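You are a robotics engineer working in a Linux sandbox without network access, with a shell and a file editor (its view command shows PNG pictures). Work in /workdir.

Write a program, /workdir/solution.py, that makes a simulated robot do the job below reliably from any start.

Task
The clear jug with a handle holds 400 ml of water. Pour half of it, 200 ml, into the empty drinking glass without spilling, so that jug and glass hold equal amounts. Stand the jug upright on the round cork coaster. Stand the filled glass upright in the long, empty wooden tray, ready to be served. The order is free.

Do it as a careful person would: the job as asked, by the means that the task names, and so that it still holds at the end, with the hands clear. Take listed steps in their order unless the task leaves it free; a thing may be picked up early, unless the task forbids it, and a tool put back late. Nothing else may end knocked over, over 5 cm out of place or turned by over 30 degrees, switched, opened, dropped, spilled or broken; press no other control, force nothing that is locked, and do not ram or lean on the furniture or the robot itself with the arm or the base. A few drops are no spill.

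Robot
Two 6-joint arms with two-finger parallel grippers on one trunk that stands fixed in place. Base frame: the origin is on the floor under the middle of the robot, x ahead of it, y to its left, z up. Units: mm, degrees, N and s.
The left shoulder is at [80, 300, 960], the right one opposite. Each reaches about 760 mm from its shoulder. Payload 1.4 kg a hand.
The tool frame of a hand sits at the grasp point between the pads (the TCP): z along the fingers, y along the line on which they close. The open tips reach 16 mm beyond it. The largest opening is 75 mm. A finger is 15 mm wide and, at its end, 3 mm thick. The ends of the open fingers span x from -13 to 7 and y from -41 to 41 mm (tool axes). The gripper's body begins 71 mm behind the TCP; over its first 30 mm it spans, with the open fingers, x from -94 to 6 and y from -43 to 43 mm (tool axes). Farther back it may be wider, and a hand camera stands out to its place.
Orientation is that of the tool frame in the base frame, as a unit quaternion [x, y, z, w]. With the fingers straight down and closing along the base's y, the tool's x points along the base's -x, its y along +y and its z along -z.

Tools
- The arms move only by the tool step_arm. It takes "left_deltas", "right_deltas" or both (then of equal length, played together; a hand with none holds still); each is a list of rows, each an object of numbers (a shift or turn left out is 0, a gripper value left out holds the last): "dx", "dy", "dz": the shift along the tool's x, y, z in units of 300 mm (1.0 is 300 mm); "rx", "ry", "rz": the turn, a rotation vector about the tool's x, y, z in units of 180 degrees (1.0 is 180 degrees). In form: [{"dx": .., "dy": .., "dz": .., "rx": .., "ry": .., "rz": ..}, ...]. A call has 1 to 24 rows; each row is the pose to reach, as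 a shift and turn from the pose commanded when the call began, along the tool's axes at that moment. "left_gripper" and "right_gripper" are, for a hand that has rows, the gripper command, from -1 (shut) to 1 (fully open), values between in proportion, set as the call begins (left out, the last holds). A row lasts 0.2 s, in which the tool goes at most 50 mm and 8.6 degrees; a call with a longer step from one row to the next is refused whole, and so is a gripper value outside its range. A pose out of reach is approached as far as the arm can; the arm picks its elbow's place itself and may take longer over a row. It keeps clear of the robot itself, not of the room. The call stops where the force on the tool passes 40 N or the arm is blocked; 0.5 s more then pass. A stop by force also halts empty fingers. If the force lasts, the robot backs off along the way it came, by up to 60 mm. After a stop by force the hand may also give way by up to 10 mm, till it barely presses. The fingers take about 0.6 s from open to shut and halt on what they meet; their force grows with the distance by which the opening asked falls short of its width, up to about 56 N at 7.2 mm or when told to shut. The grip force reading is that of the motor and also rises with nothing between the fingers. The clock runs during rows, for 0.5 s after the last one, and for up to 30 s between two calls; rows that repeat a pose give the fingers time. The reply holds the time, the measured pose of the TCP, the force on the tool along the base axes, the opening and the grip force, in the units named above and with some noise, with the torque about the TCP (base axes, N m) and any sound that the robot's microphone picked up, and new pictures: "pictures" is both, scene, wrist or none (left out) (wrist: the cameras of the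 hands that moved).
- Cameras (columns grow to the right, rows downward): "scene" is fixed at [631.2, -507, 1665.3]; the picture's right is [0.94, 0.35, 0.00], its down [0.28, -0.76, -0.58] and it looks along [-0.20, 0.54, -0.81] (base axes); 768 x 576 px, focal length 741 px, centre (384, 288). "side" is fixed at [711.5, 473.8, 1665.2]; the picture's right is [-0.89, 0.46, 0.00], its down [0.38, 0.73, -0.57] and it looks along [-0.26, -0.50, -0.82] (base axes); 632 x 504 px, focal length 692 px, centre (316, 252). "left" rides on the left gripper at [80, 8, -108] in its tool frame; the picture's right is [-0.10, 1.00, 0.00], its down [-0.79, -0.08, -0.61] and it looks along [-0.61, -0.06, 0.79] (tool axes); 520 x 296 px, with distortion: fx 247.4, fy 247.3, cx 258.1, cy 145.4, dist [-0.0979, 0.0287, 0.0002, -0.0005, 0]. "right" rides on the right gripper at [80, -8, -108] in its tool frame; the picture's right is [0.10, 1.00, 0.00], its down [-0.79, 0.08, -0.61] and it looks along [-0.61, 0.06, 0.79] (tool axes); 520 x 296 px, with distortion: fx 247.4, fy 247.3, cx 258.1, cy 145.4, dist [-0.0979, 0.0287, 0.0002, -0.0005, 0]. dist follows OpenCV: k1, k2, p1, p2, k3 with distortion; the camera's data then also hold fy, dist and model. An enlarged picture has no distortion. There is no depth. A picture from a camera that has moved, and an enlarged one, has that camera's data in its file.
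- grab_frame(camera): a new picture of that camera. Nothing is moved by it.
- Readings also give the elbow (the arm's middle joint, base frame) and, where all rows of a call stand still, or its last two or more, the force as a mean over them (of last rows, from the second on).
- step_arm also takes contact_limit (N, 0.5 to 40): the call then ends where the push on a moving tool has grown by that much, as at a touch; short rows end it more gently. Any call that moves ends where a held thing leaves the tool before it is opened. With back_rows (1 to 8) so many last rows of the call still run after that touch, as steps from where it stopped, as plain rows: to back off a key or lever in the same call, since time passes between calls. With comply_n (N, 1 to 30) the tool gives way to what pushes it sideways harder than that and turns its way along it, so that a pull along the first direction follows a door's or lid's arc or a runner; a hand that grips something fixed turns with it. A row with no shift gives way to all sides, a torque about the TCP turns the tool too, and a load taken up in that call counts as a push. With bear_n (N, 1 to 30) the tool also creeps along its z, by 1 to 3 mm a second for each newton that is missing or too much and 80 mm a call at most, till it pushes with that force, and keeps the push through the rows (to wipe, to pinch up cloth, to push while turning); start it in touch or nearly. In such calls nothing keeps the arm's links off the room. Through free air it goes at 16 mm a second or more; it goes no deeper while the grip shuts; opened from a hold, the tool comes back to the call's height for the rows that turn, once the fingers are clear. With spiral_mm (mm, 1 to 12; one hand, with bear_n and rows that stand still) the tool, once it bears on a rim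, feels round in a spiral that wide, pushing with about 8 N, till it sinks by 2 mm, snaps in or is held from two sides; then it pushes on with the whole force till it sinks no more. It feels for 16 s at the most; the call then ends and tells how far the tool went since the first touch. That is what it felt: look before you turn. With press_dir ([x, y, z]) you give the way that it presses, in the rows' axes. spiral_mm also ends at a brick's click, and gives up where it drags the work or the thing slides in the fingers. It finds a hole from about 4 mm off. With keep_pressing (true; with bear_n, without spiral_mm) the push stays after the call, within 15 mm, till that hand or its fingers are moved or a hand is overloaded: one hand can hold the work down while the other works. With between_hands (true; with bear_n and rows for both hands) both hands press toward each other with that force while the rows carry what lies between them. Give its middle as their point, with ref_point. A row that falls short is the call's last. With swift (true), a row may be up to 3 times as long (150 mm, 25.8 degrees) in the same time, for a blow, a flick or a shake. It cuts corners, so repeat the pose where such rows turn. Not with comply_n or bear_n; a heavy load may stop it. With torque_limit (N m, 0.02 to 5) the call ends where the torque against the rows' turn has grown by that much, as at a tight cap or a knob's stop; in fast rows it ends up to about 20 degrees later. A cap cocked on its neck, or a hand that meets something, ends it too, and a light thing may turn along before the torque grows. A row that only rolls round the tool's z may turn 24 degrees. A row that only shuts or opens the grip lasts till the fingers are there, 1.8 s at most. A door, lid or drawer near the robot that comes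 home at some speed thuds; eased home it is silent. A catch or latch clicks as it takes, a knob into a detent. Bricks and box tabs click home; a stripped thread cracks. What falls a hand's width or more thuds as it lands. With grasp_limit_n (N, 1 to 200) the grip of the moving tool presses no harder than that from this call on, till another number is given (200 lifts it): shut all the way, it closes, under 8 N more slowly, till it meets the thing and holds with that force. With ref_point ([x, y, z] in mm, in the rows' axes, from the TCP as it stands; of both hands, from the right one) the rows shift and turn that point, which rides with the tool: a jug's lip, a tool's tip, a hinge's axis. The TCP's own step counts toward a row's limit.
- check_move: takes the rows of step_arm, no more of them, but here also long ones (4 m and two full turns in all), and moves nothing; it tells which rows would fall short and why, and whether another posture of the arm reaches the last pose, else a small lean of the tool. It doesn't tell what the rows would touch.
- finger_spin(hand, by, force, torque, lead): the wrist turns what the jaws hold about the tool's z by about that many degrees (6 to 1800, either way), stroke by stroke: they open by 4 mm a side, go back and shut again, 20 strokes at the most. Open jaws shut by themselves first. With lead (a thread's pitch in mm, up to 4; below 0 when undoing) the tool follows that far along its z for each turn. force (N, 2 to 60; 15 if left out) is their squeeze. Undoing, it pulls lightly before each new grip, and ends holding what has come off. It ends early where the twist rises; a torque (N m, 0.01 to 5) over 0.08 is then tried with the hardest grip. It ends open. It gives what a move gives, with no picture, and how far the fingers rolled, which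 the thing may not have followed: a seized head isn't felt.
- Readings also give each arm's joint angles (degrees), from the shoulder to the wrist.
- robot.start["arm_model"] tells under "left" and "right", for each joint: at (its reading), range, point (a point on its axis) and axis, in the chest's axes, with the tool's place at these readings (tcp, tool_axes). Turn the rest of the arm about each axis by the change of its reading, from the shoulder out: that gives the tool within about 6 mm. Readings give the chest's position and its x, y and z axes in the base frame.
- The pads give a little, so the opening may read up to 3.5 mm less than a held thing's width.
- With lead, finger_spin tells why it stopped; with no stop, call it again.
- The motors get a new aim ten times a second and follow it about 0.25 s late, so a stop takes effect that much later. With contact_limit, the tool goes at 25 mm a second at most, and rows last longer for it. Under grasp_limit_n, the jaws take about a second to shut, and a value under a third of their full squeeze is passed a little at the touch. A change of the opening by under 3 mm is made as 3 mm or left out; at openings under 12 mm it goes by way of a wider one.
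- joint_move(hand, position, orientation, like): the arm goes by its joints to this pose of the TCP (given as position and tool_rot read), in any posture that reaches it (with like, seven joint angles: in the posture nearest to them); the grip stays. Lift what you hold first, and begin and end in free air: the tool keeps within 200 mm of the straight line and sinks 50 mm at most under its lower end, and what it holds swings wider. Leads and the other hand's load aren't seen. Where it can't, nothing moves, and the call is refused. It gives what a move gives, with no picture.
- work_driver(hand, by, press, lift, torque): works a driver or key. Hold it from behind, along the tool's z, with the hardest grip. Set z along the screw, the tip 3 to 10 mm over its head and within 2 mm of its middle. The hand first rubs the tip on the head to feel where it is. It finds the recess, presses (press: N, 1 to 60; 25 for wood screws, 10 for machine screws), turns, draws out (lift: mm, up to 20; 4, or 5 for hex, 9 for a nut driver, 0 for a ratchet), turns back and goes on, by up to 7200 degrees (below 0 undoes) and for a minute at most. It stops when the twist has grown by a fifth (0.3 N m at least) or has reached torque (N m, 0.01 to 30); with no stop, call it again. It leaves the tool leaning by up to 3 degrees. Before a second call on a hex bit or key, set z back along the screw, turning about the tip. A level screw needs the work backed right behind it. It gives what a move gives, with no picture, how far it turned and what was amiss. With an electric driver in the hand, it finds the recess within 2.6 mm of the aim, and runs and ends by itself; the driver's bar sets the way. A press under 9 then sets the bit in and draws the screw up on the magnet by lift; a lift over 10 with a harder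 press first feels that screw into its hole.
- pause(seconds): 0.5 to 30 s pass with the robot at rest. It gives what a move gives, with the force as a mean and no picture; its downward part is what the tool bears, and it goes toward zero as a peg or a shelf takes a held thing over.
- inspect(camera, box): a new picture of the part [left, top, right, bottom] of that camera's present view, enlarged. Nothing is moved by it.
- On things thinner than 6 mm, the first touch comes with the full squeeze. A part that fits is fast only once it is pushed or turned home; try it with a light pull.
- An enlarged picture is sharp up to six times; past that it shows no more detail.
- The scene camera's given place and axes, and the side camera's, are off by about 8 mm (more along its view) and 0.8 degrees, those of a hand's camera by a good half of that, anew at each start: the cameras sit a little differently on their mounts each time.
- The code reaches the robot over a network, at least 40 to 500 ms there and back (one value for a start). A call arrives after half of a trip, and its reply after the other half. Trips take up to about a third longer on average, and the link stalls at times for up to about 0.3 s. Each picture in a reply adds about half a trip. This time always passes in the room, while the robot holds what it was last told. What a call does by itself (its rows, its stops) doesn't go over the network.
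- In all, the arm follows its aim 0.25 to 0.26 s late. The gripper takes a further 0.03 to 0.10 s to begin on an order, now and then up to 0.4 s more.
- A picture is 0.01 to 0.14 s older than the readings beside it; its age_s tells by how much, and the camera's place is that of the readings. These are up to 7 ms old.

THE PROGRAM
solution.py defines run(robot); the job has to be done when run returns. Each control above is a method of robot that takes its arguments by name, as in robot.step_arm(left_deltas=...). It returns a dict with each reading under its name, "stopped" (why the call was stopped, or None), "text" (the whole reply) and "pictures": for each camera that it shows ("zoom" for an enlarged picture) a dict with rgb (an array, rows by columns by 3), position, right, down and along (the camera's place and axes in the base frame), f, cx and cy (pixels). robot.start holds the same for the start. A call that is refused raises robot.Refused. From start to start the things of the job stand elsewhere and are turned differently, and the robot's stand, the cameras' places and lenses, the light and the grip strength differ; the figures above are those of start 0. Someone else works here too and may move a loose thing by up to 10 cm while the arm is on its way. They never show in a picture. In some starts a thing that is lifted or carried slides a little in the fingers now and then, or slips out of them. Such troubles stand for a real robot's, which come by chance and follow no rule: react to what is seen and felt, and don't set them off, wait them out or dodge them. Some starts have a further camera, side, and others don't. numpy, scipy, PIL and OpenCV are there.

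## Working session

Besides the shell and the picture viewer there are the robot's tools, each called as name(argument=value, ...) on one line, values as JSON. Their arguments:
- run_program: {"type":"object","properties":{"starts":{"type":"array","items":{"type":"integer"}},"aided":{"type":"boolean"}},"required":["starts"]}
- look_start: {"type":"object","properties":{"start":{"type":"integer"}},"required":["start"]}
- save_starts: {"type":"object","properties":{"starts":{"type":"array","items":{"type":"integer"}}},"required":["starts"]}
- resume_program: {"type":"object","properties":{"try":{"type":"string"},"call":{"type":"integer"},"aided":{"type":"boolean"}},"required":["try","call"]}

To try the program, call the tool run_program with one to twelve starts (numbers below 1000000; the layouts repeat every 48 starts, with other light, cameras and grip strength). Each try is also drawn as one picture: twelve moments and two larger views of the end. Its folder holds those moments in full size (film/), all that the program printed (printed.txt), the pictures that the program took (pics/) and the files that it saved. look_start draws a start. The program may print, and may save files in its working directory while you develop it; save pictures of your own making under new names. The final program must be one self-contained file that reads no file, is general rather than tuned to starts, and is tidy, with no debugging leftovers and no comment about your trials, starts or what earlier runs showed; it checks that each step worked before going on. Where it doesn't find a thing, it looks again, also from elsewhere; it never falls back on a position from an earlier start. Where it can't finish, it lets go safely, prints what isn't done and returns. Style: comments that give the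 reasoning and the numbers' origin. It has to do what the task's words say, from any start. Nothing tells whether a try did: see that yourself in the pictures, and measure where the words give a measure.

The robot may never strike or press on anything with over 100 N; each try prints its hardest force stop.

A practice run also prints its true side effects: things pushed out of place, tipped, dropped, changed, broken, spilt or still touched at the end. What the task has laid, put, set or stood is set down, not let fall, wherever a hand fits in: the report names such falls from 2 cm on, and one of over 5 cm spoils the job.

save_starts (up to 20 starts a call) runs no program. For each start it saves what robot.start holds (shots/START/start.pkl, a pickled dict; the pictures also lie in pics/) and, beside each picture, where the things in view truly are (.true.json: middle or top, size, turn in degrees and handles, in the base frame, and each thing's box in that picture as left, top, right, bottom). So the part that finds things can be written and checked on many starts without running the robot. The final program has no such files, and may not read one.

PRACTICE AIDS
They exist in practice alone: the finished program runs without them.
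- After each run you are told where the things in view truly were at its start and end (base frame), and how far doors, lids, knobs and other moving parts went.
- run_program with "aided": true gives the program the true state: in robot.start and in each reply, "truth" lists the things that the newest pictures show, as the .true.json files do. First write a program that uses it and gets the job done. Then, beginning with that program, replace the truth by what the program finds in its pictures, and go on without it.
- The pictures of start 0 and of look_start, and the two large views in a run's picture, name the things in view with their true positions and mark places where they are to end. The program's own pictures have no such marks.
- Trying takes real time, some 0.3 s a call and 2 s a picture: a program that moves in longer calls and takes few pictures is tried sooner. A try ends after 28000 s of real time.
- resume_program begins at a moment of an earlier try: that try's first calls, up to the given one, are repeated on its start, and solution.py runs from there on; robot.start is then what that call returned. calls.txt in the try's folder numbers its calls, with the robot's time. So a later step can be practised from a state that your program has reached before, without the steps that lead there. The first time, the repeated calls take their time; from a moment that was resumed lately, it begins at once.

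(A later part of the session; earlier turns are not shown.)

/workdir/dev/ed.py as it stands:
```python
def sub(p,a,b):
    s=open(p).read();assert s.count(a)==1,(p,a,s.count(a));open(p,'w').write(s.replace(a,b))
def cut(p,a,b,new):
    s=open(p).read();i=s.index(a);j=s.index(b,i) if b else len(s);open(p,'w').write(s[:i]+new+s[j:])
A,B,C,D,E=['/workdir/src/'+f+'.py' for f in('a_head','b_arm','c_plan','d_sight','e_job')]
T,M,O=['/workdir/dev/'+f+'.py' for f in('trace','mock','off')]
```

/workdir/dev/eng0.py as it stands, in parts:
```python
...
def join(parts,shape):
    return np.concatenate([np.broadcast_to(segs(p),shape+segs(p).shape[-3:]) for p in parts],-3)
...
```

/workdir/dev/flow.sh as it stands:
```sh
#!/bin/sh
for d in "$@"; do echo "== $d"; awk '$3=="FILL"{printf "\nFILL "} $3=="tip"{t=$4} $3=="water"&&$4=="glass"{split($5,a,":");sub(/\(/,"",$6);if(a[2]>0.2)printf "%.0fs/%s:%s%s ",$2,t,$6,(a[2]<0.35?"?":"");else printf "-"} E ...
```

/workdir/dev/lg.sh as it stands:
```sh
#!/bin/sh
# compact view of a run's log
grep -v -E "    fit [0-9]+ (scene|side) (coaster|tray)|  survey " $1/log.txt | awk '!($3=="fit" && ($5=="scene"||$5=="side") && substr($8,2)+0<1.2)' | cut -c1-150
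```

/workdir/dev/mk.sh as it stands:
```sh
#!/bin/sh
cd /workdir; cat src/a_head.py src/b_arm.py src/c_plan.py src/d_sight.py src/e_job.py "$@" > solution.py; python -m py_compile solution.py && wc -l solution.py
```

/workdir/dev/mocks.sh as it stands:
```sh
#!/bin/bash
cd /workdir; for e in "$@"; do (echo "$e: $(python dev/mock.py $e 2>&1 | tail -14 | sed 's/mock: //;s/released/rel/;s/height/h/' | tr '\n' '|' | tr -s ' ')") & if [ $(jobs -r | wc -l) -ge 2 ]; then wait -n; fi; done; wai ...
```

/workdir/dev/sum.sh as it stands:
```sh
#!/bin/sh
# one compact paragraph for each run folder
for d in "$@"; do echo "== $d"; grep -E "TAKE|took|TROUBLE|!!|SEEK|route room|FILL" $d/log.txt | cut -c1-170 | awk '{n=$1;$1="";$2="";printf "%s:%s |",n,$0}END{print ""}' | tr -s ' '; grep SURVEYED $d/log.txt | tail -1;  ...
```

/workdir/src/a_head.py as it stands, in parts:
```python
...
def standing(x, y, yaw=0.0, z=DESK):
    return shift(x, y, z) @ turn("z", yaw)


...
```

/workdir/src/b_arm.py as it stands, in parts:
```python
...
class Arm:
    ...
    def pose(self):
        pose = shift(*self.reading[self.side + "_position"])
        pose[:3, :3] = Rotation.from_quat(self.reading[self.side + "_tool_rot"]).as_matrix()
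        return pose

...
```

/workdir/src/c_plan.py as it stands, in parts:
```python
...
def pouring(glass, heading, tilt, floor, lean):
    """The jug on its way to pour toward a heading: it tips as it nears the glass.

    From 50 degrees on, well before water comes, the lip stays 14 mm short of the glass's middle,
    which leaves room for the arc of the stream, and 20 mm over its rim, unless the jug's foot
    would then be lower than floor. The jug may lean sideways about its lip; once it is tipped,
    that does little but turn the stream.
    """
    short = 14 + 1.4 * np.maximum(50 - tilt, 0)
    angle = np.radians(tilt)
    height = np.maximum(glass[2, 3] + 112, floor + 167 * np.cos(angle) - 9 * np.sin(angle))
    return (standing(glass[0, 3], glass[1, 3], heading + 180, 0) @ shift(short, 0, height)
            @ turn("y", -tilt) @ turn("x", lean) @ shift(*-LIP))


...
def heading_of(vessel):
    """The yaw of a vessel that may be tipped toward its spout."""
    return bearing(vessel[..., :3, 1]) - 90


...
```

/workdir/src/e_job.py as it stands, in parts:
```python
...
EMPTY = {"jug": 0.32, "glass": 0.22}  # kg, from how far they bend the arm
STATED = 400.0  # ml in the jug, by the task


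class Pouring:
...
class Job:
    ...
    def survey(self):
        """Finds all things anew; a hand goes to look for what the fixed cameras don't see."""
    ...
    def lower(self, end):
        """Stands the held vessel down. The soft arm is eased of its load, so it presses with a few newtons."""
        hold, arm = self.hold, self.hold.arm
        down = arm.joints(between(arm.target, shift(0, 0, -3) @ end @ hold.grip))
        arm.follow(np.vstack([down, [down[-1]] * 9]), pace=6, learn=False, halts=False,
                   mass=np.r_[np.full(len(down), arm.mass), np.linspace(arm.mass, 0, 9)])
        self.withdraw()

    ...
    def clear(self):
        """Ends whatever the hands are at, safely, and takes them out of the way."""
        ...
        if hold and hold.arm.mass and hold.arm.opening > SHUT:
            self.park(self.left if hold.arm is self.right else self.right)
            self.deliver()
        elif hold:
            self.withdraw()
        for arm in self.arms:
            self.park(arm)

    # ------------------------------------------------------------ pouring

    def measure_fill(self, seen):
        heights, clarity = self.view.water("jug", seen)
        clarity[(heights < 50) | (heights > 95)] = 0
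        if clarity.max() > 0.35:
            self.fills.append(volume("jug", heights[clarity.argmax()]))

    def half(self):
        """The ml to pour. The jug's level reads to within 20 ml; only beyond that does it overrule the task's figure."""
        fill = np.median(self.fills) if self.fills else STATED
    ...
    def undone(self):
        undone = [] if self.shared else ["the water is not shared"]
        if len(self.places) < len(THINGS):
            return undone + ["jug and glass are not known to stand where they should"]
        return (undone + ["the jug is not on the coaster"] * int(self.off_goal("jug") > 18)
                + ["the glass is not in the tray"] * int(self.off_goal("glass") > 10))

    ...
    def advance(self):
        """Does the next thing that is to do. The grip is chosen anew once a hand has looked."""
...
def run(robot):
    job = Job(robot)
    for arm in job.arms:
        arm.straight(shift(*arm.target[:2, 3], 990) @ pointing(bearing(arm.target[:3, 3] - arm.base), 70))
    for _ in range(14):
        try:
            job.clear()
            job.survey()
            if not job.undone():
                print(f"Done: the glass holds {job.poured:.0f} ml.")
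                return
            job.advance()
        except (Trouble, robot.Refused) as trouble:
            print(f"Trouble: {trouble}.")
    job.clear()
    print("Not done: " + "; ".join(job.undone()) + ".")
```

```bash
cd /workdir; awk '$1>=84 && $1<=125' /tmp/mock5576/log.txt | grep -v "    fit" | cut -c1-130 | head -60
```

```text
 84 123.9   water glass 14.0:0.90 (7 ml) 67.8:0.17 (211 ml) []
 85 123.9   mouth lip [ 13.   0. 113.] miss 2 tilt 63.5/63.6 lean 0 slid [-0. -0.  2.]
 86 125.8   tip 64.7 read 64.8 miss 1
 87 125.8   water glass 14.5:1.06 (9 ml) 67.8:0.17 (211 ml) []
 88 125.8   mouth lip [ 14.  -0. 113.] miss 1 tilt 64.6/64.7 lean 0 slid [-0. -0.  1.]
 89 127.7   tip 65.8 read 66.0 miss 1
 90 127.7   water glass 18.2:1.04 (22 ml) 67.5:0.17 (210 ml) []
 91 127.7   mouth lip [ 14.  -0. 113.] miss 1 tilt 65.8/65.8 lean 0 slid [-0. -0.  1.]
 92 129.5   tip 66.9 read 66.9 miss 1
 93 129.5   water glass 20.2:1.02 (29 ml) 67.8:0.17 (211 ml) []
 94 129.5   mouth lip [ 24.  27. 113.] miss 29 tilt 69.3/66.9 lean 0 slid [21.  0.  1.]
 95 131.8   tip 58.9 read 58.8 miss 1
 97 134.5   water glass 20.2:1.02 (29 ml) 67.8:0.18 (211 ml) []
 98 134.5   mouth lip [ 16.  23. 121.] miss 23 tilt 61.2/58.9 lean 0 slid [19.  0.  1.]
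 99 136.4   tip 56.0 read 55.9 miss 2
100 136.4   mouth lip [ 26.  27. 127.] miss 30 tilt 58.5/56.0 lean 0 slid [19.  0.  1.]
102 139.7   mouth lip [ 13.  -1. 130.] miss 3 tilt 55.6/56.0 lean -5 slid [20. -0.  1.]
103 139.7   water glass 20.2:1.02 (29 ml) 67.8:0.17 (211 ml) []
104 139.7   mouth lip [ 12.  -1. 130.] miss 3 tilt 55.6/56.0 lean -5 slid [20. -0.  1.]
105 142.2   tip 58.0 read 57.9 miss 1
106 142.2   water glass 20.2:1.02 (29 ml) 67.8:0.17 (211 ml) []
107 142.2   mouth lip [  3.  -2. 122.] miss 12 tilt 58.4/58.0 lean -5 slid [20.  0.  2.]
108 144.3   tip 60.0 read 60.0 miss 1
109 144.3   water glass 20.2:1.02 (29 ml) 67.8:0.17 (211 ml) []
110 144.3   mouth lip [  4.  -2. 117.] miss 10 tilt 60.3/60.0 lean -5 slid [20.  0.  2.]
111 146.4   tip 62.0 read 62.1 miss 1
112 146.4   water glass 20.2:1.02 (29 ml) 67.8:0.18 (211 ml) []
113 146.4   mouth lip [  4.  -2. 111.] miss 11 tilt 62.4/62.0 lean -5 slid [20.  0.  2.]
114 148.2   tip 63.1 read 63.4 miss 2
115 148.2   water glass 20.2:1.02 (29 ml) 67.8:0.17 (211 ml) []
116 148.2   mouth lip [  4.  -2. 110.] miss 11 tilt 63.6/63.1 lean -5 slid [20. -0.  1.]
117 150.1   tip 64.2 read 64.5 miss 2
118 150.1   water glass 20.2:1.02 (29 ml) 67.5:0.18 (210 ml) []
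119 150.1   mouth lip [  4.  -4. 110.] miss 11 tilt 64.6/64.2 lean -5 slid [20. -1. -0.]
120 152.0   tip 65.3 read 65.6 miss 2
121 152.0   water glass 20.2:1.02 (29 ml) 67.8:0.17 (211 ml) []
122 152.0   mouth lip [ 14.  -3. 109.] miss 4 tilt 66.3/65.3 lean -5 slid [20.  0.  1.]
123 153.9   tip 66.4 read 66.7 miss 2
124 153.9   water glass 20.2:1.02 (29 ml) 67.8:0.17 (211 ml) []
125 153.9   mouth lip [  5.  -4. 110.] miss 11 tilt 66.9/66.4 lean -5 slid [20. -0. -1.]
```

```bash
cd /workdir; python - <<'EOF'
exec(open('dev/ed.py').read())
sub(C,"short = 14 + 1.4","short = 11 + 1.45")
sub(C,"stays 14 mm short","stays 11 mm short")
cut(E,"    for _ in range(14):",None,'''    for rounds_left in range(ROUNDS, -1, -1):
        try:
            job.clear()
            job.survey()
            if not (job.undone() and rounds_left):
                break
            job.advance()
        except (Trouble, robot.Refused) as trouble:
            print(f"Trouble: {trouble}.")
    job.let_go()
    print("Not done: " + "; ".join(job.undone()) + "." if job.undone() else f"Done: the glass holds {job.poured:.0f} ml.")
''')
sub(E,'''STATED = 400.0  # ml in the jug, by the task
''','''STATED = 400.0  # ml in the jug, by the task
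ROUNDS = 14  # the job takes two to four; the rest are for slips and things that get moved
''')
sub(E,'''    # ------------------------------------------------------------ pouring

''','''    def let_go(self):
        """The last resort: whatever is still held is stood down right below where it hangs."""
        for _ in range(3):
            try:
                if self.hold and self.hold.arm.mass:
                    self.lower(standing(*self.hold.pose[:2, 3], heading_of(self.hold.pose)))
                return self.clear()
            except (Trouble, self.robot.Refused) as trouble:
                print(f"Trouble: {trouble}.")

    # ------------------------------------------------------------ pouring

''')
EOF
dev/mk.sh dev/trace.py; dev/mocks.sh "3" "7"
```

```text
1431 solution.py
7:  rel jug h -6 t 59 call 38 tilt 1| rel jug h -0 t 177 call 143 tilt 0| rel glass h -0 t 227 call 170 tilt 1|Done: the glass holds 197 ml.|end: calls 175 t 238 cpu 32 water 194 spill 0 jug off 4 glass [36. -1.] /tmp/mock5730|
3:  rel jug h -4 t 58 call 36 tilt 0| rel jug h -1 t 177 call 145 tilt 0| rel glass h 0 t 229 call 172 tilt 1|Done: the glass holds 201 ml.|end: calls 177 t 240 cpu 35 water 202 spill 0 jug off 3 glass [43. 3.] /tmp/mock5718|
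```

run_program(starts=[0,2,4,7,8,9], aided=true)

```text
start 0: the program ran to its end; ended at 277 s after 229 calls; force stops 0; side effects: none; picture: runs/033_start0/film.png
truly, at the start (base frame, mm): water jug middle [555.0, -162.0, 834.0], turned 56.0 degrees; tumbler middle [485.0, 93.0, 796.0], turned -140.0 degrees; coaster top [347.0, -28.0, 756.0], turned -84.0 degrees; string tray top [710.0, 123.0, 754.0], turned -10.0 degrees; practice notebook middle [470.0, 350.0, 758.0], turned -84.0 degrees; pencil middle [440.0, 465.0, 756.0], turned 7.0 degrees; coaster middle [347.0, -28.0, 753.0], turned -84.0 degrees; computer mouse middle [730.0, 295.0, 771.0], turned -80.0 degrees; string tray middle [710.0, 123.0, 770.0], turned -10.0 degrees; mahogany ukulele middle [477.0, 770.0, 789.0], turned -26.0 degrees; desk lamp arm middle [677.0, 355.0, 1181.0], turned to 0.1 degrees (shut -25.0, open 30.0); desk pad middle [594.0, 654.0, 751.0], turned -90.0 degrees
truly, at the end (base frame, mm): water jug middle [370.0, -41.0, 840.0], turned -8.0 degrees; tumbler middle [657.0, 112.0, 800.0], turned -125.0 degrees; coaster top [347.0, -26.0, 756.0], turned -84.0 degrees; string tray top [710.0, 123.0, 754.0], turned -10.0 degrees; string tray middle [710.0, 123.0, 770.0], turned -10.0 degrees; computer mouse middle [730.0, 295.0, 771.0], turned -80.0 degrees; desk lamp button middle [910.0, 10.0, 773.0], slid to -0.0 (shut 0.0, open 3.0); desk lamp middle [960.0, -10.0, 940.0], turned -90.0 degrees; coaster middle [347.0, -26.0, 753.0], turned -84.0 degrees; practice notebook middle [470.0, 350.0, 758.0], turned -84.0 degrees; desk lamp arm middle [677.0, 355.0, 1181.0], turned to 0.1 degrees (shut -25.0, open 30.0)
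truly, parts that move: desk lamp arm turns from -25 (shut) to 30 (open) degrees: 0.1 at the start, 0.1 to 0.1 on the way, 0.1 at the end; mahogany ukulele c string slides from 0 (shut) to 3 (open) mm: 0 at the start, 0 to 0 on the way, 0 at the end; mahogany ukulele e string slides from 0 (shut) to 3 (open) mm: 0 at the start, 0 to 0 on the way, 0 at the end; mahogany ukulele g string slides from 0 (shut) to 3 (open) mm: 0 at the start, 0 to 0 on the way, 0 at the end; mahogany ukulele a string slides from 0 (shut) to 3 (open) mm: 0 at the start, 0 to 0 on the way, 0 at the end; desk lamp button slides from 0 (shut) to 3 (open) mm: -0 at the start, -0 to -0 on the way, -0 at the end
Trouble: the left hand finds no free way.
Trouble: the left hand finds no free way.
Trouble: the left hand finds no free way.
Trouble: the left hand finds no free way.
Trouble: the left hand finds no free way.
Trouble: the left hand finds no free way.
Trouble: the left hand finds no free way.
Trouble: the left hand finds no free way.
Trouble: the left hand finds no free way.
Trouble: the left hand finds no free way.
Trouble: the left hand finds no free way.
Trouble: the left hand finds no free way.
Trouble: the left hand finds no free way.
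Trouble: the left hand finds no free way.
Trouble: the left hand finds no free way.
Done: the glass holds 196 ml.

start 2: the program ran to its end; ended at 1333 s after 1409 calls; force stops 0; side effects: water jug tipped; spilled 392 ml or g; something was spilt; picture: runs/033_start2/film.png
truly, at the start (base frame, mm): water jug middle [540.0, -184.0, 834.0], turned 28.0 degrees; tumbler middle [433.0, 23.0, 796.0], turned 120.0 degrees; coaster top [360.0, -156.0, 756.0], turned 60.0 degrees; string tray top [700.0, 49.0, 754.0], turned 109.0 degrees; practice notebook middle [470.0, 300.0, 758.0], turned -84.0 degrees; pencil middle [440.0, 415.0, 756.0], turned 7.0 degrees; coaster middle [360.0, -156.0, 753.0], turned 60.0 degrees; mahogany ukulele middle [477.0, 720.0, 789.0], turned -26.0 degrees; computer mouse middle [730.0, 245.0, 771.0], turned -80.0 degrees; desk pad middle [594.0, 604.0, 751.0], turned -90.0 degrees; desk lamp arm middle [677.0, 305.0, 1181.0], turned to 0.1 degrees (shut -25.0, open 30.0); string tray middle [700.0, 49.0, 770.0], turned 109.0 degrees; keyboard middle [755.0, 515.0, 765.0], turned -86.0 degrees
truly, at the end (base frame, mm): water jug middle [468.0, -61.0, 787.0], turned 10.0 degrees; tumbler middle [404.0, 71.0, 796.0], turned 120.0 degrees; coaster top [362.0, -157.0, 756.0], turned 62.0 degrees; string tray top [700.0, 49.0, 754.0], turned 109.0 degrees; mahogany ukulele middle [477.0, 720.0, 789.0], turned -26.0 degrees; pencil middle [440.0, 415.0, 756.0], turned 7.0 degrees; mahogany ukulele c string middle [476.0, 729.0, 818.0], slid to 0.0 (shut 0.0, open 3.0); mahogany ukulele e string middle [486.0, 724.0, 818.0], slid to 0.0 (shut 0.0, open 3.0); felt pick middle [351.0, 821.0, 754.0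], turned -90.0 degrees; practice notebook middle [470.0, 300.0, 758.0], turned -84.0 degrees; desk pad middle [594.0, 604.0, 751.0], turned -90.0 degrees
truly, parts that move: desk lamp arm turns from -25 (shut) to 30 (open) degrees: 0.1 at the start, 0.1 to 0.1 on the way, 0.1 at the end; mahogany ukulele c string slides from 0 (shut) to 3 (open) mm: 0 at the start, 0 to 0 on the way, 0 at the end; mahogany ukulele e string slides from 0 (shut) to 3 (open) mm: 0 at the start, 0 to 0 on the way, 0 at the end; mahogany ukulele g string slides from 0 (shut) to 3 (open) mm: 0 at the start, 0 to 0 on the way, 0 at the end
Trouble: the glass has been moved.
Trouble: the jug's mouth is not to be seen.
Trouble: the jug is not to be seen standing anywhere.
Trouble: the jug is not to be seen standing anywhere.
Trouble: the jug is not to be seen standing anywhere.
Trouble: the jug is not to be seen standing anywhere.
Trouble: the jug is not to be seen standing anywhere.
Trouble: the jug is not to be seen standing anywhere.
Trouble: the jug is not to be seen standing anywhere.
Trouble: the jug is not to be seen standing anywhere.
Trouble: the jug is not to be seen standing anywhere.
Trouble: the jug is not to be seen standing anywhere.
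Trouble: the jug is not to be seen standing anywhere.
Trouble: the jug is not to be seen standing anywhere.
Not done: the water is not shared; the jug is not on the coaster; the glass is not in the tray.

start 4: the program ran to its end; ended at 312 s after 267 calls; force stops 0; side effects: none; picture: runs/033_start4/film.png
truly, at the start (base frame, mm): water jug middle [661.0, -234.0, 834.0], turned 58.0 degrees; tumbler middle [527.0, 21.0, 796.0], turned -179.0 degrees; coaster top [402.0, -22.0, 756.0], turned 119.0 degrees; string tray top [734.0, 18.0, 754.0], turned -170.0 degrees; practice notebook middle [520.0, 300.0, 758.0], turned -84.0 degrees; pencil middle [490.0, 415.0, 756.0], turned 7.0 degrees; coaster middle [402.0, -22.0, 753.0], turned 119.0 degrees; mahogany ukulele middle [527.0, 720.0, 789.0], turned -26.0 degrees; computer mouse middle [780.0, 245.0, 771.0], turned -80.0 degrees; desk pad middle [644.0, 604.0, 751.0], turned -90.0 degrees; desk lamp arm middle [727.0, 305.0, 1181.0], turned to 0.1 degrees (shut -25.0, open 30.0)
truly, at the end (base frame, mm): water jug middle [421.0, -26.0, 840.0], turned -21.0 degrees; tumbler middle [681.0, 9.0, 800.0], turned 104.0 degrees; coaster top [402.0, -22.0, 756.0], turned 119.0 degrees; string tray top [734.0, 18.0, 754.0], turned -170.0 degrees; mahogany ukulele middle [527.0, 720.0, 789.0], turned -26.0 degrees; pencil middle [490.0, 415.0, 756.0], turned 7.0 degrees; mahogany ukulele c string middle [526.0, 729.0, 818.0], slid to 0.0 (shut 0.0, open 3.0); practice notebook middle [520.0, 300.0, 758.0], turned -84.0 degrees
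truly, parts that move: desk lamp arm turns from -25 (shut) to 30 (open) degrees: 0.1 at the start, 0.1 to 0.1 on the way, 0.1 at the end; mahogany ukulele c string slides from 0 (shut) to 3 (open) mm: 0 at the start, 0 to 0 on the way, 0 at the end; desk lamp button slides from 0 (shut) to 3 (open) mm: -0 at the start, -0 to -0 on the way, -0 at the end; mahogany ukulele e string slides from 0 (shut) to 3 (open) mm: 0 at the start, 0 to 0 on the way, 0 at the end; mahogany ukulele a string slides from 0 (shut) to 3 (open) mm: 0 at the start, 0 to 0 on the way, 0 at the end
Trouble: the glass is not where it was.
Trouble: the glass is not where it was.
Done: the glass holds 202 ml.

start 7: the program ran to its end; ended at 364 s after 248 calls; force stops 0; side effects: none; picture: runs/033_start7/film.png
truly, at the start (base frame, mm): water jug middle [569.0, -131.0, 834.0], turned 159.0 degrees; tumbler middle [359.0, 103.0, 796.0], turned -72.0 degrees; coaster top [371.0, -129.0, 756.0], turned -16.0 degrees; string tray top [667.0, 41.0, 754.0], turned 178.0 degrees; practice notebook middle [470.0, 350.0, 758.0], turned -84.0 degrees; pencil middle [440.0, 465.0, 756.0], turned 7.0 degrees; coaster middle [371.0, -129.0, 753.0], turned -16.0 degrees; computer mouse middle [730.0, 295.0, 771.0], turned -80.0 degrees; mahogany ukulele middle [477.0, 770.0, 789.0], turned -26.0 degrees; string tray middle [667.0, 41.0, 770.0], turned 178.0 degrees; desk lamp arm middle [677.0, 355.0, 1181.0], turned to 0.1 degrees (shut -25.0, open 30.0); desk pad middle [594.0, 654.0, 751.0], turned -90.0 degrees
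truly, at the end (base frame, mm): water jug middle [386.0, -132.0, 840.0], turned -12.0 degrees; tumbler middle [633.0, 41.0, 800.0], turned -56.0 degrees; coaster top [371.0, -128.0, 756.0], turned -17.0 degrees; string tray top [667.0, 41.0, 754.0], turned 178.0 degrees; pencil middle [440.0, 465.0, 756.0], turned 7.0 degrees; mahogany ukulele middle [477.0, 770.0, 789.0], turned -26.0 degrees; practice notebook middle [470.0, 350.0, 758.0], turned -84.0 degrees; mahogany ukulele g string middle [466.0, 784.0, 818.0], slid to 0.0 (shut 0.0, open 3.0); mahogany ukulele c string middle [476.0, 779.0, 818.0], slid to 0.0 (shut 0.0, open 3.0); mahogany ukulele e string middle [486.0, 774.0, 818.0], slid to 0.0 (shut 0.0, open 3.0); mahogany ukulele a string middle [496.0, 769.0, 818.0], slid to 0.0 (shut 0.0, open 3.0); felt pick middle [351.0, 871.0, 754.0], turned -90.0 degrees
truly, parts that move: desk lamp arm turns from -25 (shut) to 30 (open) degrees: 0.1 at the start, 0.1 to 0.1 on the way, 0.1 at the end; mahogany ukulele g string slides from 0 (shut) to 3 (open) mm: 0 at the start, 0 to 0 on the way, 0 at the end; mahogany ukulele c string slides from 0 (shut) to 3 (open) mm: 0 at the start, 0 to 0 on the way, 0 at the end; mahogany ukulele e string slides from 0 (shut) to 3 (open) mm: 0 at the start, 0 to 0 on the way, 0 at the end; mahogany ukulele a string slides from 0 (shut) to 3 (open) mm: 0 at the start, 0 to 0 on the way, 0 at the end; desk lamp button slides from 0 (shut) to 3 (open) mm: -0 at the start, -0 to -0 on the way, -0 at the end
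Done: the glass holds 200 ml.

start 8: the program ran to its end; ended at 909 s after 806 calls; force stops 0; side effects: none; picture: runs/033_start8/film.png
truly, at the start (base frame, mm): water jug middle [596.0, -255.0, 834.0], turned 170.0 degrees; tumbler middle [369.0, 53.0, 796.0], turned 78.0 degrees; coaster top [418.0, -205.0, 756.0], turned 156.0 degrees; string tray top [650.0, 7.0, 754.0], turned 178.0 degrees; practice notebook middle [470.0, 300.0, 758.0], turned -84.0 degrees; coaster middle [418.0, -205.0, 753.0], turned 156.0 degrees; pencil middle [440.0, 415.0, 756.0], turned 7.0 degrees; mahogany ukulele middle [477.0, 720.0, 789.0], turned -26.0 degrees; computer mouse middle [730.0, 245.0, 771.0], turned -80.0 degrees; desk pad middle [594.0, 604.0, 751.0], turned -90.0 degrees; desk lamp arm middle [677.0, 305.0, 1181.0], turned to 0.1 degrees (shut -25.0, open 30.0); string tray middle [650.0, 7.0, 770.0], turned 178.0 degrees; mahogany ukulele a string middle [496.0, 719.0, 818.0], slid to 0.0 (shut 0.0, open 3.0); mahogany ukulele e string middle [486.0, 724.0, 818.0], slid to 0.0 (shut 0.0, open 3.0); keyboard middle [755.0, 515.0, 765.0], turned -86.0 degrees; mahogany ukulele c string middle [476.0, 729.0, 818.0], slid to 0.0 (shut 0.0, open 3.0)
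truly, at the end (base frame, mm): water jug middle [431.0, -227.0, 840.0], turned -18.0 degrees; tumbler middle [617.0, 1.0, 800.0], turned 78.0 degrees; coaster top [416.0, -204.0, 756.0], turned 157.0 degrees; string tray top [650.0, 7.0, 754.0], turned 178.0 degrees; mahogany ukulele middle [477.0, 720.0, 789.0], turned -26.0 degrees; pencil middle [440.0, 415.0, 756.0], turned 7.0 degrees; mahogany ukulele g string middle [466.0, 734.0, 818.0], slid to 0.0 (shut 0.0, open 3.0); mahogany ukulele c string middle [476.0, 729.0, 818.0], slid to 0.0 (shut 0.0, open 3.0); mahogany ukulele e string middle [486.0, 724.0, 818.0], slid to 0.0 (shut 0.0, open 3.0); mahogany ukulele a string middle [496.0, 719.0, 818.0], slid to 0.0 (shut 0.0, open 3.0); practice notebook middle [470.0, 300.0, 758.0], turned -84.0 degrees
truly, parts that move: desk lamp arm turns from -25 (shut) to 30 (open) degrees: 0.1 at the start, 0.1 to 0.1 on the way, 0.1 at the end; mahogany ukulele a string slides from 0 (shut) to 3 (open) mm: 0 at the start, 0 to 0 on the way, 0 at the end; mahogany ukulele e string slides from 0 (shut) to 3 (open) mm: 0 at the start, 0 to 0 on the way, 0 at the end; mahogany ukulele c string slides from 0 (shut) to 3 (open) mm: 0 at the start, 0 to 0 on the way, 0 at the end; mahogany ukulele g string slides from 0 (shut) to 3 (open) mm: 0 at the start, 0 to 0 on the way, 0 at the end; desk lamp button slides from 0 (shut) to 3 (open) mm: -0 at the start, -0 to -0 on the way, -0 at the end
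Trouble: the jug's mouth is not to be seen.
Trouble: the right arm stopped: it can't get there.
Done: the glass holds 195 ml.

start 9: the program ran to its end; ended at 1431 s after 1311 calls; force stops 0; side effects: none; picture: runs/033_start9/film.png
truly, at the start (base frame, mm): water jug middle [486.0, -180.0, 834.0], turned -64.0 degrees; tumbler middle [296.0, 102.0, 796.0], turned 106.0 degrees; coaster top [318.0, -136.0, 756.0], turned 47.0 degrees; string tray top [672.0, -34.0, 754.0], turned 105.0 degrees; practice notebook middle [420.0, 350.0, 758.0], turned -84.0 degrees; pencil middle [390.0, 465.0, 756.0], turned 7.0 degrees; coaster middle [318.0, -136.0, 753.0], turned 47.0 degrees; computer mouse middle [680.0, 295.0, 771.0], turned -80.0 degrees; desk lamp arm middle [627.0, 355.0, 1181.0], turned to 0.1 degrees (shut -25.0, open 30.0); mahogany ukulele middle [427.0, 770.0, 789.0], turned -26.0 degrees; string tray middle [672.0, -34.0, 770.0], turned 105.0 degrees; desk pad middle [544.0, 654.0, 751.0], turned -90.0 degrees; keyboard middle [705.0, 565.0, 765.0], turned -86.0 degrees
truly, at the end (base frame, mm): water jug middle [339.0, -142.0, 840.0], turned -20.0 degrees; tumbler middle [296.0, 102.0, 796.0], turned 106.0 degrees; coaster top [320.0, -125.0, 756.0], turned 54.0 degrees; string tray top [672.0, -34.0, 754.0], turned 105.0 degrees; pencil middle [390.0, 465.0, 756.0], turned 7.0 degrees; mahogany ukulele middle [427.0, 770.0, 789.0], turned -26.0 degrees; practice notebook middle [420.0, 350.0, 758.0], turned -84.0 degrees; mahogany ukulele g string middle [416.0, 784.0, 818.0], slid to 0.0 (shut 0.0, open 3.0); mahogany ukulele c string middle [426.0, 779.0, 818.0], slid to 0.0 (shut 0.0, open 3.0); mahogany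 ukulele e string middle [436.0, 774.0, 818.0], slid to 0.0 (shut 0.0, open 3.0); mahogany ukulele a string middle [446.0, 769.0, 818.0], slid to 0.0 (shut 0.0, open 3.0); desk pad middle [544.0, 654.0, 751.0], turned -90.0 degrees; thick old black string middle [377.0, 828.0, 753.0]
truly, parts that move: desk lamp arm turns from -25 (shut) to 30 (open) degrees: 0.1 at the start, 0.1 to 0.1 on the way, 0.1 at the end; mahogany ukulele g string slides from 0 (shut) to 3 (open) mm: 0 at the start, 0 to 0 on the way, 0 at the end; mahogany ukulele c string slides from 0 (shut) to 3 (open) mm: 0 at the start, 0 to 0 on the way, 0 at the end; mahogany ukulele e string slides from 0 (shut) to 3 (open) mm: 0 at the start, 0 to 0 on the way, 0 at the end; mahogany ukulele a string slides from 0 (shut) to 3 (open) mm: 0 at the start, 0 to 0 on the way, 0 at the end; desk lamp button slides from 0 (shut) to 3 (open) mm: -0 at the start, -0 to -0 on the way, -0 at the end; top desk drawer unit drawer slides from 0 (shut) to 455 (open) mm: 0 at the start, 0 to 0 on the way, 0 at the end
Trouble: the jug's mouth is not to be seen.
Trouble: the glass has been moved.
Trouble: the glass has been moved.
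Trouble: the glass has been moved.
Trouble: the glass has been moved.
Trouble: the glass has been moved.
Trouble: the glass has been moved.
Trouble: the glass has been moved.
Trouble: the glass has been moved.
Trouble: the glass has been moved.
Trouble: the glass has been moved.
Trouble: the glass has been moved.
Trouble: the glass has been moved.
Trouble: the glass has been moved.
Not done: the water is not shared; the glass is not in the tray.
```

```bash
cd /workdir; cp -r src dev/src_033; dev/sum.sh runs/033_start[02478] | cut -c1-900; dev/flow.sh runs/033*
```

```text
== runs/033_start0
18: TAKE jug right pitch 45 |29: took 5.6 |56: TAKE jug right handle |70: took 14.9 |84: FILL |196: TAKE glass left pitch 23 |213: took 5.9 |229: TROUBLE the left hand finds no free way |229: TROUBLE the left hand finds no free way |229: TROUBLE the left hand finds no free way |229: TROUBLE the left hand finds no free way |229: TROUBLE the left hand finds no free way |229: TROUBLE the left hand finds no free way |229: TROUBLE the left hand finds no free way |229: TROUBLE the left hand finds no free way |229: TROUBLE the left hand finds no free way |229: TROUBLE the left hand finds no free way |229: TROUBLE the left hand finds no free way |229: TROUBLE the left hand finds no free way |229: TROUBLE the left hand finds no free way |229: TROUBLE the left hand finds no free way |229: TROUBLE the left hand finds no free way |
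192 216.5 SURVEYED off goal 8 139 fills [386. 392.] poured 196
== runs/033_start2
21: TAKE jug right pitch 52 |35: took 4.6 |63: TAKE jug right handle |77: took 15.1 |87: TROUBLE the glass has been moved |112: TAKE jug right handle |127: took 15.7 |137: FILL |138: TROUBLE the jug's mouth is not to be seen |169: SEEK |233: route room 3 |247: route room 3 |265: TROUBLE the jug is not to be seen standing anywhere |273: SEEK |337: route room 3 |351: route room 3 |369: TROUBLE the jug is not to be seen standing anywhere |377: SEEK |441: route room 3 |455: route room 3 |473: TROUBLE the jug is not to be seen standing anywhere |481: SEEK |545: route room 3 |559: route room 3 |577: TROUBLE the jug is not to be seen standing anywhere |585: SEEK |649: route room 3 |663: route room 3 |681: TROUBLE the jug is not to be seen standing anywhere |689: SEEK |753: route room 3 |767: route room 3 |785: TROUBLE the jug is not to be seen standing anywhere |793: SEEK |857: route room 3 |87
109 160.2 SURVEYED off goal 6 250 fills [394. 414.] poured 0
== runs/033_start4
20: TAKE jug right pitch 45 |34: took 8.3 |56: TAKE jug right handle |69: took 15.3 |80: FILL |187: TROUBLE the glass is not where it was |196: TROUBLE the glass is not where it was |211: TAKE glass right pitch 30 |232: took 7.5 |
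267 308.9 SURVEYED off goal 8 0 fills [386. 402.] poured 202
== runs/033_start7
16: TAKE jug right pitch 45 |31: took 6.2 |62: TAKE jug right handle |75: took 15.6 |89: FILL |211: TAKE glass left pitch 42 |226: took 5.9 |
248 359.5 SURVEYED off goal 9 0 fills [405. 410.] poured 200
== runs/033_start8
26: TAKE jug right pitch 52 |41: took 5.6 |81: TAKE jug right handle |96: took 15.2 |115: FILL |116: TROUBLE the jug's mouth is not to be seen |160: TAKE jug right handle |175: took 15.0 |193: FILL |382: !! right hand out of reach, approached as far as the arm can: row 1 (row 1: the arm can't take that pose from this posture; short by 0.0 mm and 3.0 degrees) |384: TROUBLE the right arm stopped: it can't get there |396: TAKE jug right handle |409: took 14.8 |423: FILL |580: TAKE jug right handle |594: took 15.2 |606: FILL |772: TAKE glass right pitch 42 |785: took 6.4 |
806 905.1 SURVEYED off goal 16 0 fills [397. 413. 417.] poured 195
== runs/033_start0

FILL --------146s/66.6:20 148s/67.7:38 149s/68.8:55 151s/69.9:72 153s/71.0:89 155s/72.1:112 156s/73.2:127 158s/74.3:144 160s/75.1:165 162s/75.4:177 164s/75.7:184 166s/76.1:194 167s/76.1:192 169s/76.5:201 174s/68.5:196 
== runs/033_start2

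FILL 
== runs/033_start4

FILL 119s/:273? -123s/60.0:275? 124s/61.1:275? 126s/62.2:275? --130s/65.5:19 132s/66.6:32 134s/67.7:49 135s/68.8:66 137s/69.9:87 138s/71.0:108 140s/72.1:127 142s/73.0:148 143s/73.6:156 144s/74.4:175 146s/74.4:185 148s/74.6:193? 149s/74.6:196 150s/74.8:199 152s/74.9:203 156s/66.9:202 
== runs/033_start7

FILL ------178s/64.4:7? 184s/56.4:16 184s/56.4:16 189s/58.4:16 192s/60.4:16 195s/61.9:16 198s/63.0:16 200s/64.1:19 203s/65.2:30 206s/66.3:42 209s/67.4:65? 212s/68.5:82 214s/69.6:97 217s/70.7:120 220s/71.8:135 223s/72.9:153 226s/73.8:166? 229s/74.4:179 232s/74.8:189 235s/75.1:203? 240s/67.1:200 
== runs/033_start8

FILL 
FILL ------270s/64.4:7? 272s/65.5:26 274s/66.6:40 276s/67.7:60 278s/68.8:81 280s/69.9:100 283s/71.0:115 285s/72.1:127 287s/73.2:147 290s/74.0:165 295s/66.0:170 302s/56.0:170 306s/58.0:171 308s/60.0:171 311s/62.0:170 313s/64.0:170 316s/66.0:170 318s/68.0:170 324s/60.0:170 326s/56.0:170 330s/58.0:170 332s/60.0:170 334s/62.0:170 337s/64.0:170 339s/66.0:170 342s/68.0:170 344s/70.0:170 346s/71.0:170 348s/71.8:170 351s/72.7:170 353s/73.5:183 358s/65.5:181 358s/65.5:181 362s/67.5:181 367s/59.5:181 367s/59.5:181 371s/61.5:181 373s/63.5:181 375s/65.5:181 378s/67.5:181 383s/59.5:181 
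FILL 503s/40.0:184 506s/58.0:184 508s/60.0:184 510s/62.0:183 513s/64.0:183 515s/66.0:183 518s/68.0:184 520s/70.0:183 522s/71.7:183 524s/72.3:183 526s/72.9:183 528s/73.5:183 534s/65.5:183 534s/65.5:183 537s/67.5:183 540s/69.5:182 545s/61.5:183 545s/61.5:183 548s/63.5:182 551s/65.5:182 553s/67.5:182 559s/59.5:183 559s/59.5:183 562s/61.5:183 564s/63.5:183 567s/65.5:183 569s/67.5:183 572s/69.5:183 577s/61.5:183 577s/61.5:183 581s/63.5:183 583s/65.5:183 586s/67.5:183 588s/69.5:182 594s/61.5:183 
FILL 699s/40.0:183 702s/58.0:183 704s/60.0:184 707s/62.0:184 709s/64.0:184 712s/66.0:184 714s/68.0:184 716s/70.0:184 719s/71.8:184 721s/72.4:183 723s/73.0:183 725s/73.6:183 728s/74.2:182 730s/74.8:183 732s/75.4:191 734s/75.6:194 736s/75.9:199 741s/67.9:194 741s/67.9:194 744s/69.9:194 747s/71.9:194 749s/72.4:194 751s/72.8:194 753s/73.1:194 756s/73.5:194 758s/73.9:194 760s/74.3:194 762s/74.7:194 764s/75.0:194 767s/75.4:194 769s/75.8:201 774s/67.8:195 
== runs/033_start9

FILL ------------105s/64.4:14 107s/65.5:26 109s/66.6:46 
```

```bash
cd /workdir; dev/lg.sh runs/033_start2 | awk '$1<=135' | head -150
```

```text
  2   4.0 CLEAR
  9  10.9     fit 9 scene jug 0.15 s2.0 from guess [0 0 3] err [-163    9    3] tilt 1/0 yaw -75
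 10  10.9     fit 10 scene jug 0.17 s1.9 from guess [-4 -3 -3] err [164 217  -3] tilt 0/0 yaw -136
 11  10.9     fit 11 scene jug 0.20 s1.9 from guess [0 2 2] err [189 148   2] tilt 0/0 yaw -130
 12  10.9     fit 12 side jug 0.66 s1.7 from guess [0 1 1] err [-2 -7  1] tilt 0/0 yaw -1
 13  10.9     fit 13 scene glass 0.52 s3.3 from guess [-1  2 -4] err [-4 -7 -4] tilt 1/0
 14  10.9     fit 14 side glass 0.56 s2.8 from guess [ 2 -1 -3] err [ -1 -10  -3] tilt 0/0
 14  10.9 SURVEYED off goal 167 236 fills [] poured 0
 16  26.3   mount right [ 4.5  0.4 -8.8] 0.89
 17  26.3     fit 17 right jug 0.63 s0.9 from guess [-2  9 -5] err [-1 -1 -6] tilt 2/0 yaw -1
 17  26.3   locate jug 0.63 [ 3  5 -4] err [ 2 -3 -4] tilt 0/0 yaw -1
 17  26.3   water jug 68.5:0.59 (394 ml) 64.5:0.29 (370 ml) [0]
 19  26.3     fit 19 scene jug 0.49 s2.0 from guess [2 2 2] err [-2 -9  2] tilt 1/0 yaw -1
 20  26.3     fit 20 scene jug 0.18 s2.0 from guess [1 1 1] err [-79  -3   1] tilt 1/0 yaw -2
 21  26.3     fit 21 scene glass 0.53 s3.3 from guess [-1  1 -4] err [-4 -7 -4] tilt 1/0
 21  26.3 TAKE jug right pitch 52
 25  36.5     fit 25 right jug 0.35 s1.2 from guess [-9  6 -5] err [-4  1 -6] tilt 3/0 yaw 0
 25  36.5   locate jug 0.35 [ 2  5 -3] err [ 3  1 -3] tilt 0/0 yaw 0
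 28  36.5     fit 28 scene jug 0.45 s2.0 from guess [1 2 0] err [ 0 -5  0] tilt 1/0 yaw -0
 29  36.5     fit 29 scene jug 0.17 s2.0 from guess [0 3 1] err [  5 -26   1] tilt 0/0 yaw 129
 30  36.5     fit 30 scene jug 0.14 s2.0 from guess [ 0 -1 -1] err [-102  -35    0] tilt 0/0 yaw -45
 31  36.5     fit 31 scene glass 0.52 s3.3 from guess [-1  1 -4] err [-2 -3 -4] tilt 1/0
 35  48.9 took 4.6
 35  48.9 DELIVER
 37  50.0     fit 37 scene jug 0.45 s1.8 from guess [-6  1  5] err [ 2 -2  2] tilt 4/4 yaw -0
 37  50.0     fit 37 scene jug 0.22 s1.8 from guess [ -9   0 -11] err [ 5 18 -7] tilt 13/4 yaw -8
 37  50.0     fit 37 scene jug 0.41 s1.8 from guess [ 6 43 -3] err [ 2 -2  2] tilt 4/4 yaw -0
 37  50.0   sight foot [ 514. -194.  780.] tilt 4 slid [-0. -0. -9.]
 40  50.0     fit 40 scene glass 0.54 s3.2 from guess [-1  2 -5] err [-1  1 -5] tilt 1/0
 40  50.0   landing room 32 [ 363. -156.  756.] lift 26 lean 0
 43  59.1     fit 43 scene jug 0.50 s1.8 from guess [ 0  6 -1] err [2 0 2] tilt 2/1 yaw -0
 43  59.1   sight foot [ 362. -149.  776.] tilt 2 slid [-0. -2. -9.]
 45  59.1     fit 45 scene glass 0.53 s3.2 from guess [-1  2 -4] err [ 0  0 -4] tilt 1/0
 48  63.9     fit 48 scene jug 0.53 s1.8 from guess [1 0 3] err [ 4 -1  4] tilt 0/1 yaw -1
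 48  63.9   sight foot [ 365. -157.  779.] tilt 0 slid [ 0. -2. -8.]
 49  67.8 WITHDRAW
 53  73.9 CLEAR
 58  78.3     fit 58 scene glass 0.54 s3.2 from guess [-1  2 -5] err [ 0  1 -5] tilt 1/0
 58  78.3 SURVEYED off goal 5 236 fills [394.] poured 0
 59  85.3   mount right [ 4.5  0.4 -8.8] 0.89
 60  85.3     fit 60 right jug 0.42 s1.0 from guess [-12  -7  -4] err [-5 -5 -4] tilt 3/0 yaw -2
 60  85.3   locate jug 0.42 [-4 -4  1] err [ 0 -3  1] tilt 0/0 yaw -2
 60  85.3   water jug 72.0:1.06 (414 ml) 64.8:0.35 (371 ml) [0]
 63  85.3     fit 63 scene glass 0.53 s3.2 from guess [-1  2 -5] err [-1  1 -5] tilt 1/0
 63  85.3 TAKE jug right handle
 67  94.4     fit 67 right jug 0.38 s1.1 from guess [-2  7 -3] err [ 4  3 -5] tilt 4/0 yaw 4
 67  94.4   locate jug 0.38 [ 4  2 -9] err [ 6  2 -9] tilt 0/0 yaw 4
 70  97.7     fit 70 right jug 0.41 s1.1 from guess [-7  4  8] err [ 3  4 -3] tilt 3/0 yaw 1
 70  97.7   locate jug 0.41 [-1  3  4] err [ 4  4 -6] tilt 0/0 yaw 1
 73  97.7     fit 73 scene glass 0.53 s3.2 from guess [-1  2 -6] err [-3 -2 -6] tilt 1/0
 77 107.9 took 15.1
 79 109.1     fit 79 scene jug 0.41 s1.8 from guess [-6 -1  7] err [-1  1 -2] tilt 3/3 yaw 1
 79 109.1     fit 79 scene jug 0.35 s1.8 from guess [-21 -26   3] err [-1  1 -3] tilt 3/3 yaw 1
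 79 109.1     fit 79 scene jug 0.38 s1.8 from guess [ 8 26  0] err [-1  1 -2] tilt 3/3 yaw 1
 79 109.1   sight foot [ 362. -154.  780.] tilt 3 slid [2. 2. 1.]
 82 109.1     fit 82 scene glass 0.54 s3.2 from guess [-1  2 -5] err [-1  0 -5] tilt 1/0
 86 123.8   mount left [-5.5 -0.5  9.3] 1.00
 87 123.8     fit 87 left glass 0.46 s2.0 from guess [-27  45   0] err [ 2 -3  0] tilt 2/0
 87 123.8   locate glass 0.46 [-31  48   0] err [-1 -1  0] tilt 0/0
 87 123.8 TROUBLE the glass has been moved
 87 123.8 CLEAR
 90 131.4 DELIVER
 92 132.6     fit 92 scene jug 0.47 s1.8 from guess [ 0 -2  2] err [ 2  0 -2] tilt 41/41 yaw -1
 92 132.6   sight foot [ 434. -152.  819.] tilt 41 slid [2. 2. 3.]
 94 132.6     fit 94 scene glass 0.48 s3.2 from guess [-2  1 -5] err [-1  1 -5] tilt 1/0
 96 132.6     fit 96 side glass 0.56 s2.8 from guess [ 1 -1 -4] err [ 2 -3 -4] tilt 1/0
 96 132.6   landing room 13 [ 363. -157.  756.] lift 42 lean 0
 99 142.3     fit 99 scene jug 0.47 s1.8 from guess [ 2 -2  6] err [ 5 -1  5] tilt 1/2 yaw 0
 99 142.3   sight foot [ 367. -161.  798.] tilt 1 slid [3. 2. 1.]
102 147.4 WITHDRAW
109 160.2 SURVEYED off goal 6 250 fills [394. 414.] poured 0
110 165.6   mount right [ 4.5  0.4 -8.8] 0.89
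111 165.6     fit 111 right jug 0.40 s1.0 from guess [-5 -5 -4] err [-5 -4 -5] tilt 3/0 yaw -3
111 165.6   locate jug 0.40 [ 3 -2  0] err [ 0 -2  0] tilt 0/0 yaw -4
111 165.6   water jug 71.0:1.11 (408 ml) 64.2:0.40 (369 ml) [0]
112 165.6 TAKE jug right handle
116 173.3     fit 116 right jug 0.37 s1.1 from guess [-1 12 -2] err [ 2  4 -4] tilt 5/0 yaw -2
116 173.3   locate jug 0.37 [  5   2 -11] err [  4   1 -11] tilt 0/0 yaw -2
119 176.4     fit 119 right jug 0.40 s1.2 from guess [-3  5 10] err [ 4  5 -2] tilt 2/0 yaw 1
119 176.4   locate jug 0.40 [0 2 6] err [ 5  4 -5] tilt 0/0 yaw 1
122 179.3     fit 122 right jug 0.40 s1.2 from guess [-4  3  7] err [ 3  5 -2] tilt 2/0 yaw 3
122 179.3   locate jug 0.40 [-1  2  5] err [ 4  5 -4] tilt 0/0 yaw 3
127 188.2 took 15.7
129 189.4     fit 129 scene jug 0.44 s1.8 from guess [-11   6   2] err [-2  6 -9] tilt 4/2 yaw 0
129 189.4     fit 129 scene jug 0.38 s1.8 from guess [-26 -20   0] err [-2  6 -9] tilt 4/2 yaw 0
129 189.4     fit 129 scene jug 0.40 s1.8 from guess [ 3 31 -5] err [ -3   6 -10] tilt 4/2 yaw 0
129 189.4   sight foot [ 354. -147.  777.] tilt 4 slid [ 2. -2.  2.]
134 203.6   mount left [-5.5 -0.5  9.3] 1.00
135 203.6     fit 135 left glass 0.64 s1.8 from guess [-7 -4  2] err [-1 -2  2] tilt 1/0
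135 203.6   locate glass 0.64 [-9 -1  0] err [-3 -1  0] tilt 0/0
```

```bash
cd /workdir; dev/lg.sh runs/033_start2 | awk '$1>=136 && $1<=170' | head -70; sed -n '136,165p' runs/033_start2/calls.txt | cut -c1-200; cat dev/pics.py
```

```text
137 203.6     fit 137 scene glass 0.35 s3.2 from guess [-2  1 -5] err [ 5  2 -5] tilt 1/0
137 203.6 FILL
138 203.6     fit 138 left jug 0.21 s0.6 from guess [ -2 -28   9] err [-19   7   1] tilt 49/62 yaw 46
138 203.6     fit 138 left jug 0.19 s0.7 from guess [-22  -2   8] err [-20  19  12] tilt 35/62 yaw 50
138 203.6     fit 138 left jug 0.22 s0.7 from guess [-18   2  13] err [-37  24  14] tilt 42/62 yaw 43
138 203.6 TROUBLE the jug's mouth is not to be seen
139 207.1   tip 40.0 read 40.0 miss 1
139 207.1 CLEAR
142 214.4 DELIVER
144 215.7     fit 144 scene jug 0.06 s1.9 from guess [-2 31  4] err [-26  40   9] tilt 32/62 yaw 52
144 215.7     fit 144 scene jug 0.08 s1.9 from guess [-3  7  0] err [-12  27   1] tilt 40/62 yaw 58
144 215.7     fit 144 scene jug 0.13 s1.9 from guess [20 -2 -4] err [ 5 20 -4] tilt 45/62 yaw 17
145 215.7     fit 145 side jug 0.15 s1.9 from guess [18 26 -4] err [ 5 42 -2] tilt 35/61 yaw 36
145 215.7     fit 145 side jug 0.12 s1.9 from guess [ -1 -28   4] err [-19  -2  -2] tilt 49/61 yaw 73
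145 215.7     fit 145 side jug 0.08 s1.9 from guess [ 18 -21   4] err [-1  9  1] tilt 49/61 yaw 27
145 215.7   sight foot [428. -98. 818.] tilt 40 slid [ 2. -2.  2.]
147 215.7     fit 147 scene glass 0.38 s3.2 from guess [-1 -1 -3] err [ 5  1 -3] tilt 1/0
148 215.7     fit 148 scene glass 0.09 s3.2 from guess [-2 -1 -1] err [-79 -25  -1] tilt 0/0
148 215.7   landing room 17 [ 368. -155.  756.] lift 42 lean 0
151 225.3     fit 151 scene jug 0.13 s1.8 from guess [  3   3 -10] err [-21   0   4] tilt 1/38 yaw 20
151 225.3     fit 151 scene jug 0.16 s1.8 from guess [-6 -6 -9] err [-27   2   7] tilt 17/38 yaw 30
151 225.3     fit 151 scene jug 0.12 s1.8 from guess [-18   5   9] err [-37 -13  24] tilt 15/38 yaw 16
152 225.3     fit 152 side jug 0.20 s1.6 from guess [-1 21 -1] err [-22  12  12] tilt 4/38 yaw 13
152 225.3     fit 152 side jug 0.18 s1.6 from guess [-11  24   8] err [-19  33  23] tilt 9/38 yaw 15
152 225.3     fit 152 side jug 0.17 s1.6 from guess [8 3 9] err [-14  -7  25] tilt 16/38 yaw 24
152 225.3   sight foot [ 369. -155.  792.] tilt 0 slid [ 2. -2.  2.]
155 230.5     off aim right [11.  7. 31.] aim [ -5.  65. 131. -40.  60. -25.] order [ -5.  65. 131. -41.  61. -25.]
155 230.5 WITHDRAW
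163 242.7     fit 163 scene jug 0.13 s2.0 from guess [ 0 -1  2] err [ -85 -106   49] tilt 1/94 yaw -58
164 242.7     fit 164 scene jug 0.19 s1.9 from guess [0 0 3] err [269  33  50] tilt 0/94 yaw -112
165 242.7     fit 165 scene jug 0.19 s1.9 from guess [-3  0  4] err [274 109  51] tilt 0/94 yaw 17
167 242.7     fit 167 side jug 0.23 s1.7 from guess [0 0 1] err [204 122  48] tilt 0/94 yaw -112
168 242.7     fit 168 side jug 0.26 s1.7 from guess [ 0  1 -1] err [ 9  3 46] tilt 0/94 yaw -57
169 242.7     fit 169 side jug 0.21 s1.7 from guess [0 2 3] err [-77  12  50] tilt 0/94 yaw -69
169 242.7 SEEK
170 250.8   mount right [ 4.5  0.4 -8.8] 0.89
136 203.9 s inspect
137 205.0 s inspect
138 205.4 s inspect
139 207.1 s step_arm
140 210.5 s step_arm
141 213.7 s step_arm
142 214.4 s step_arm
143 215.7 s step_arm
144 215.7 s inspect
145 216.4 s inspect
146 217.0 s inspect
147 218.1 s inspect
148 218.4 s inspect
149 224.0 s step_arm
150 225.3 s step_arm
151 225.4 s inspect
152 225.9 s inspect
153 226.5 s inspect
154 226.8 s inspect
155 230.5 s step_arm
156 231.9 s step_arm
157 232.9 s step_arm
158 235.3 s step_arm
159 237.1 s step_arm
160 241.7 s step_arm
161 242.7 s step_arm
162 242.8 s inspect
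163 243.8 s inspect
164 244.1 s inspect
165 244.4 s inspect
import sys,glob,cv2,numpy as np
d=sys.argv[1];ims=[];Z=dict(zip([l.split()[0] for l in open(d+'/calls.txt') if 'inspect' in l],sorted(glob.glob(d+'/pics/*_zoom.png'),key=lambda f:int(f.split('/')[-1].split('_')[0]))))
for n in sys.argv[2:]:
    f=Z[n] if n.isdigit() else glob.glob(f'{d}/film/{n[1:]}_*')[0]
    im=cv2.imread(f);s=min(480/im.shape[1],380/im.shape[0]);im=cv2.resize(im,None,fx=s,fy=s,interpolation=cv2.INTER_AREA);o=np.zeros((380,480,3),np.uint8);o[:im.shape[0],:im.shape[1]]=im;cv2.putText(o,n,(5,20),0,.6,(0,255,255),2);ims.append(o)
while len(ims)%3 and len(ims)>3: ims.append(ims[0]*0)
cv2.imwrite('/workdir/view/p.png',np.vstack([np.hstack(ims[i:i+3]) for i in range(0,len(ims),3)]))
```

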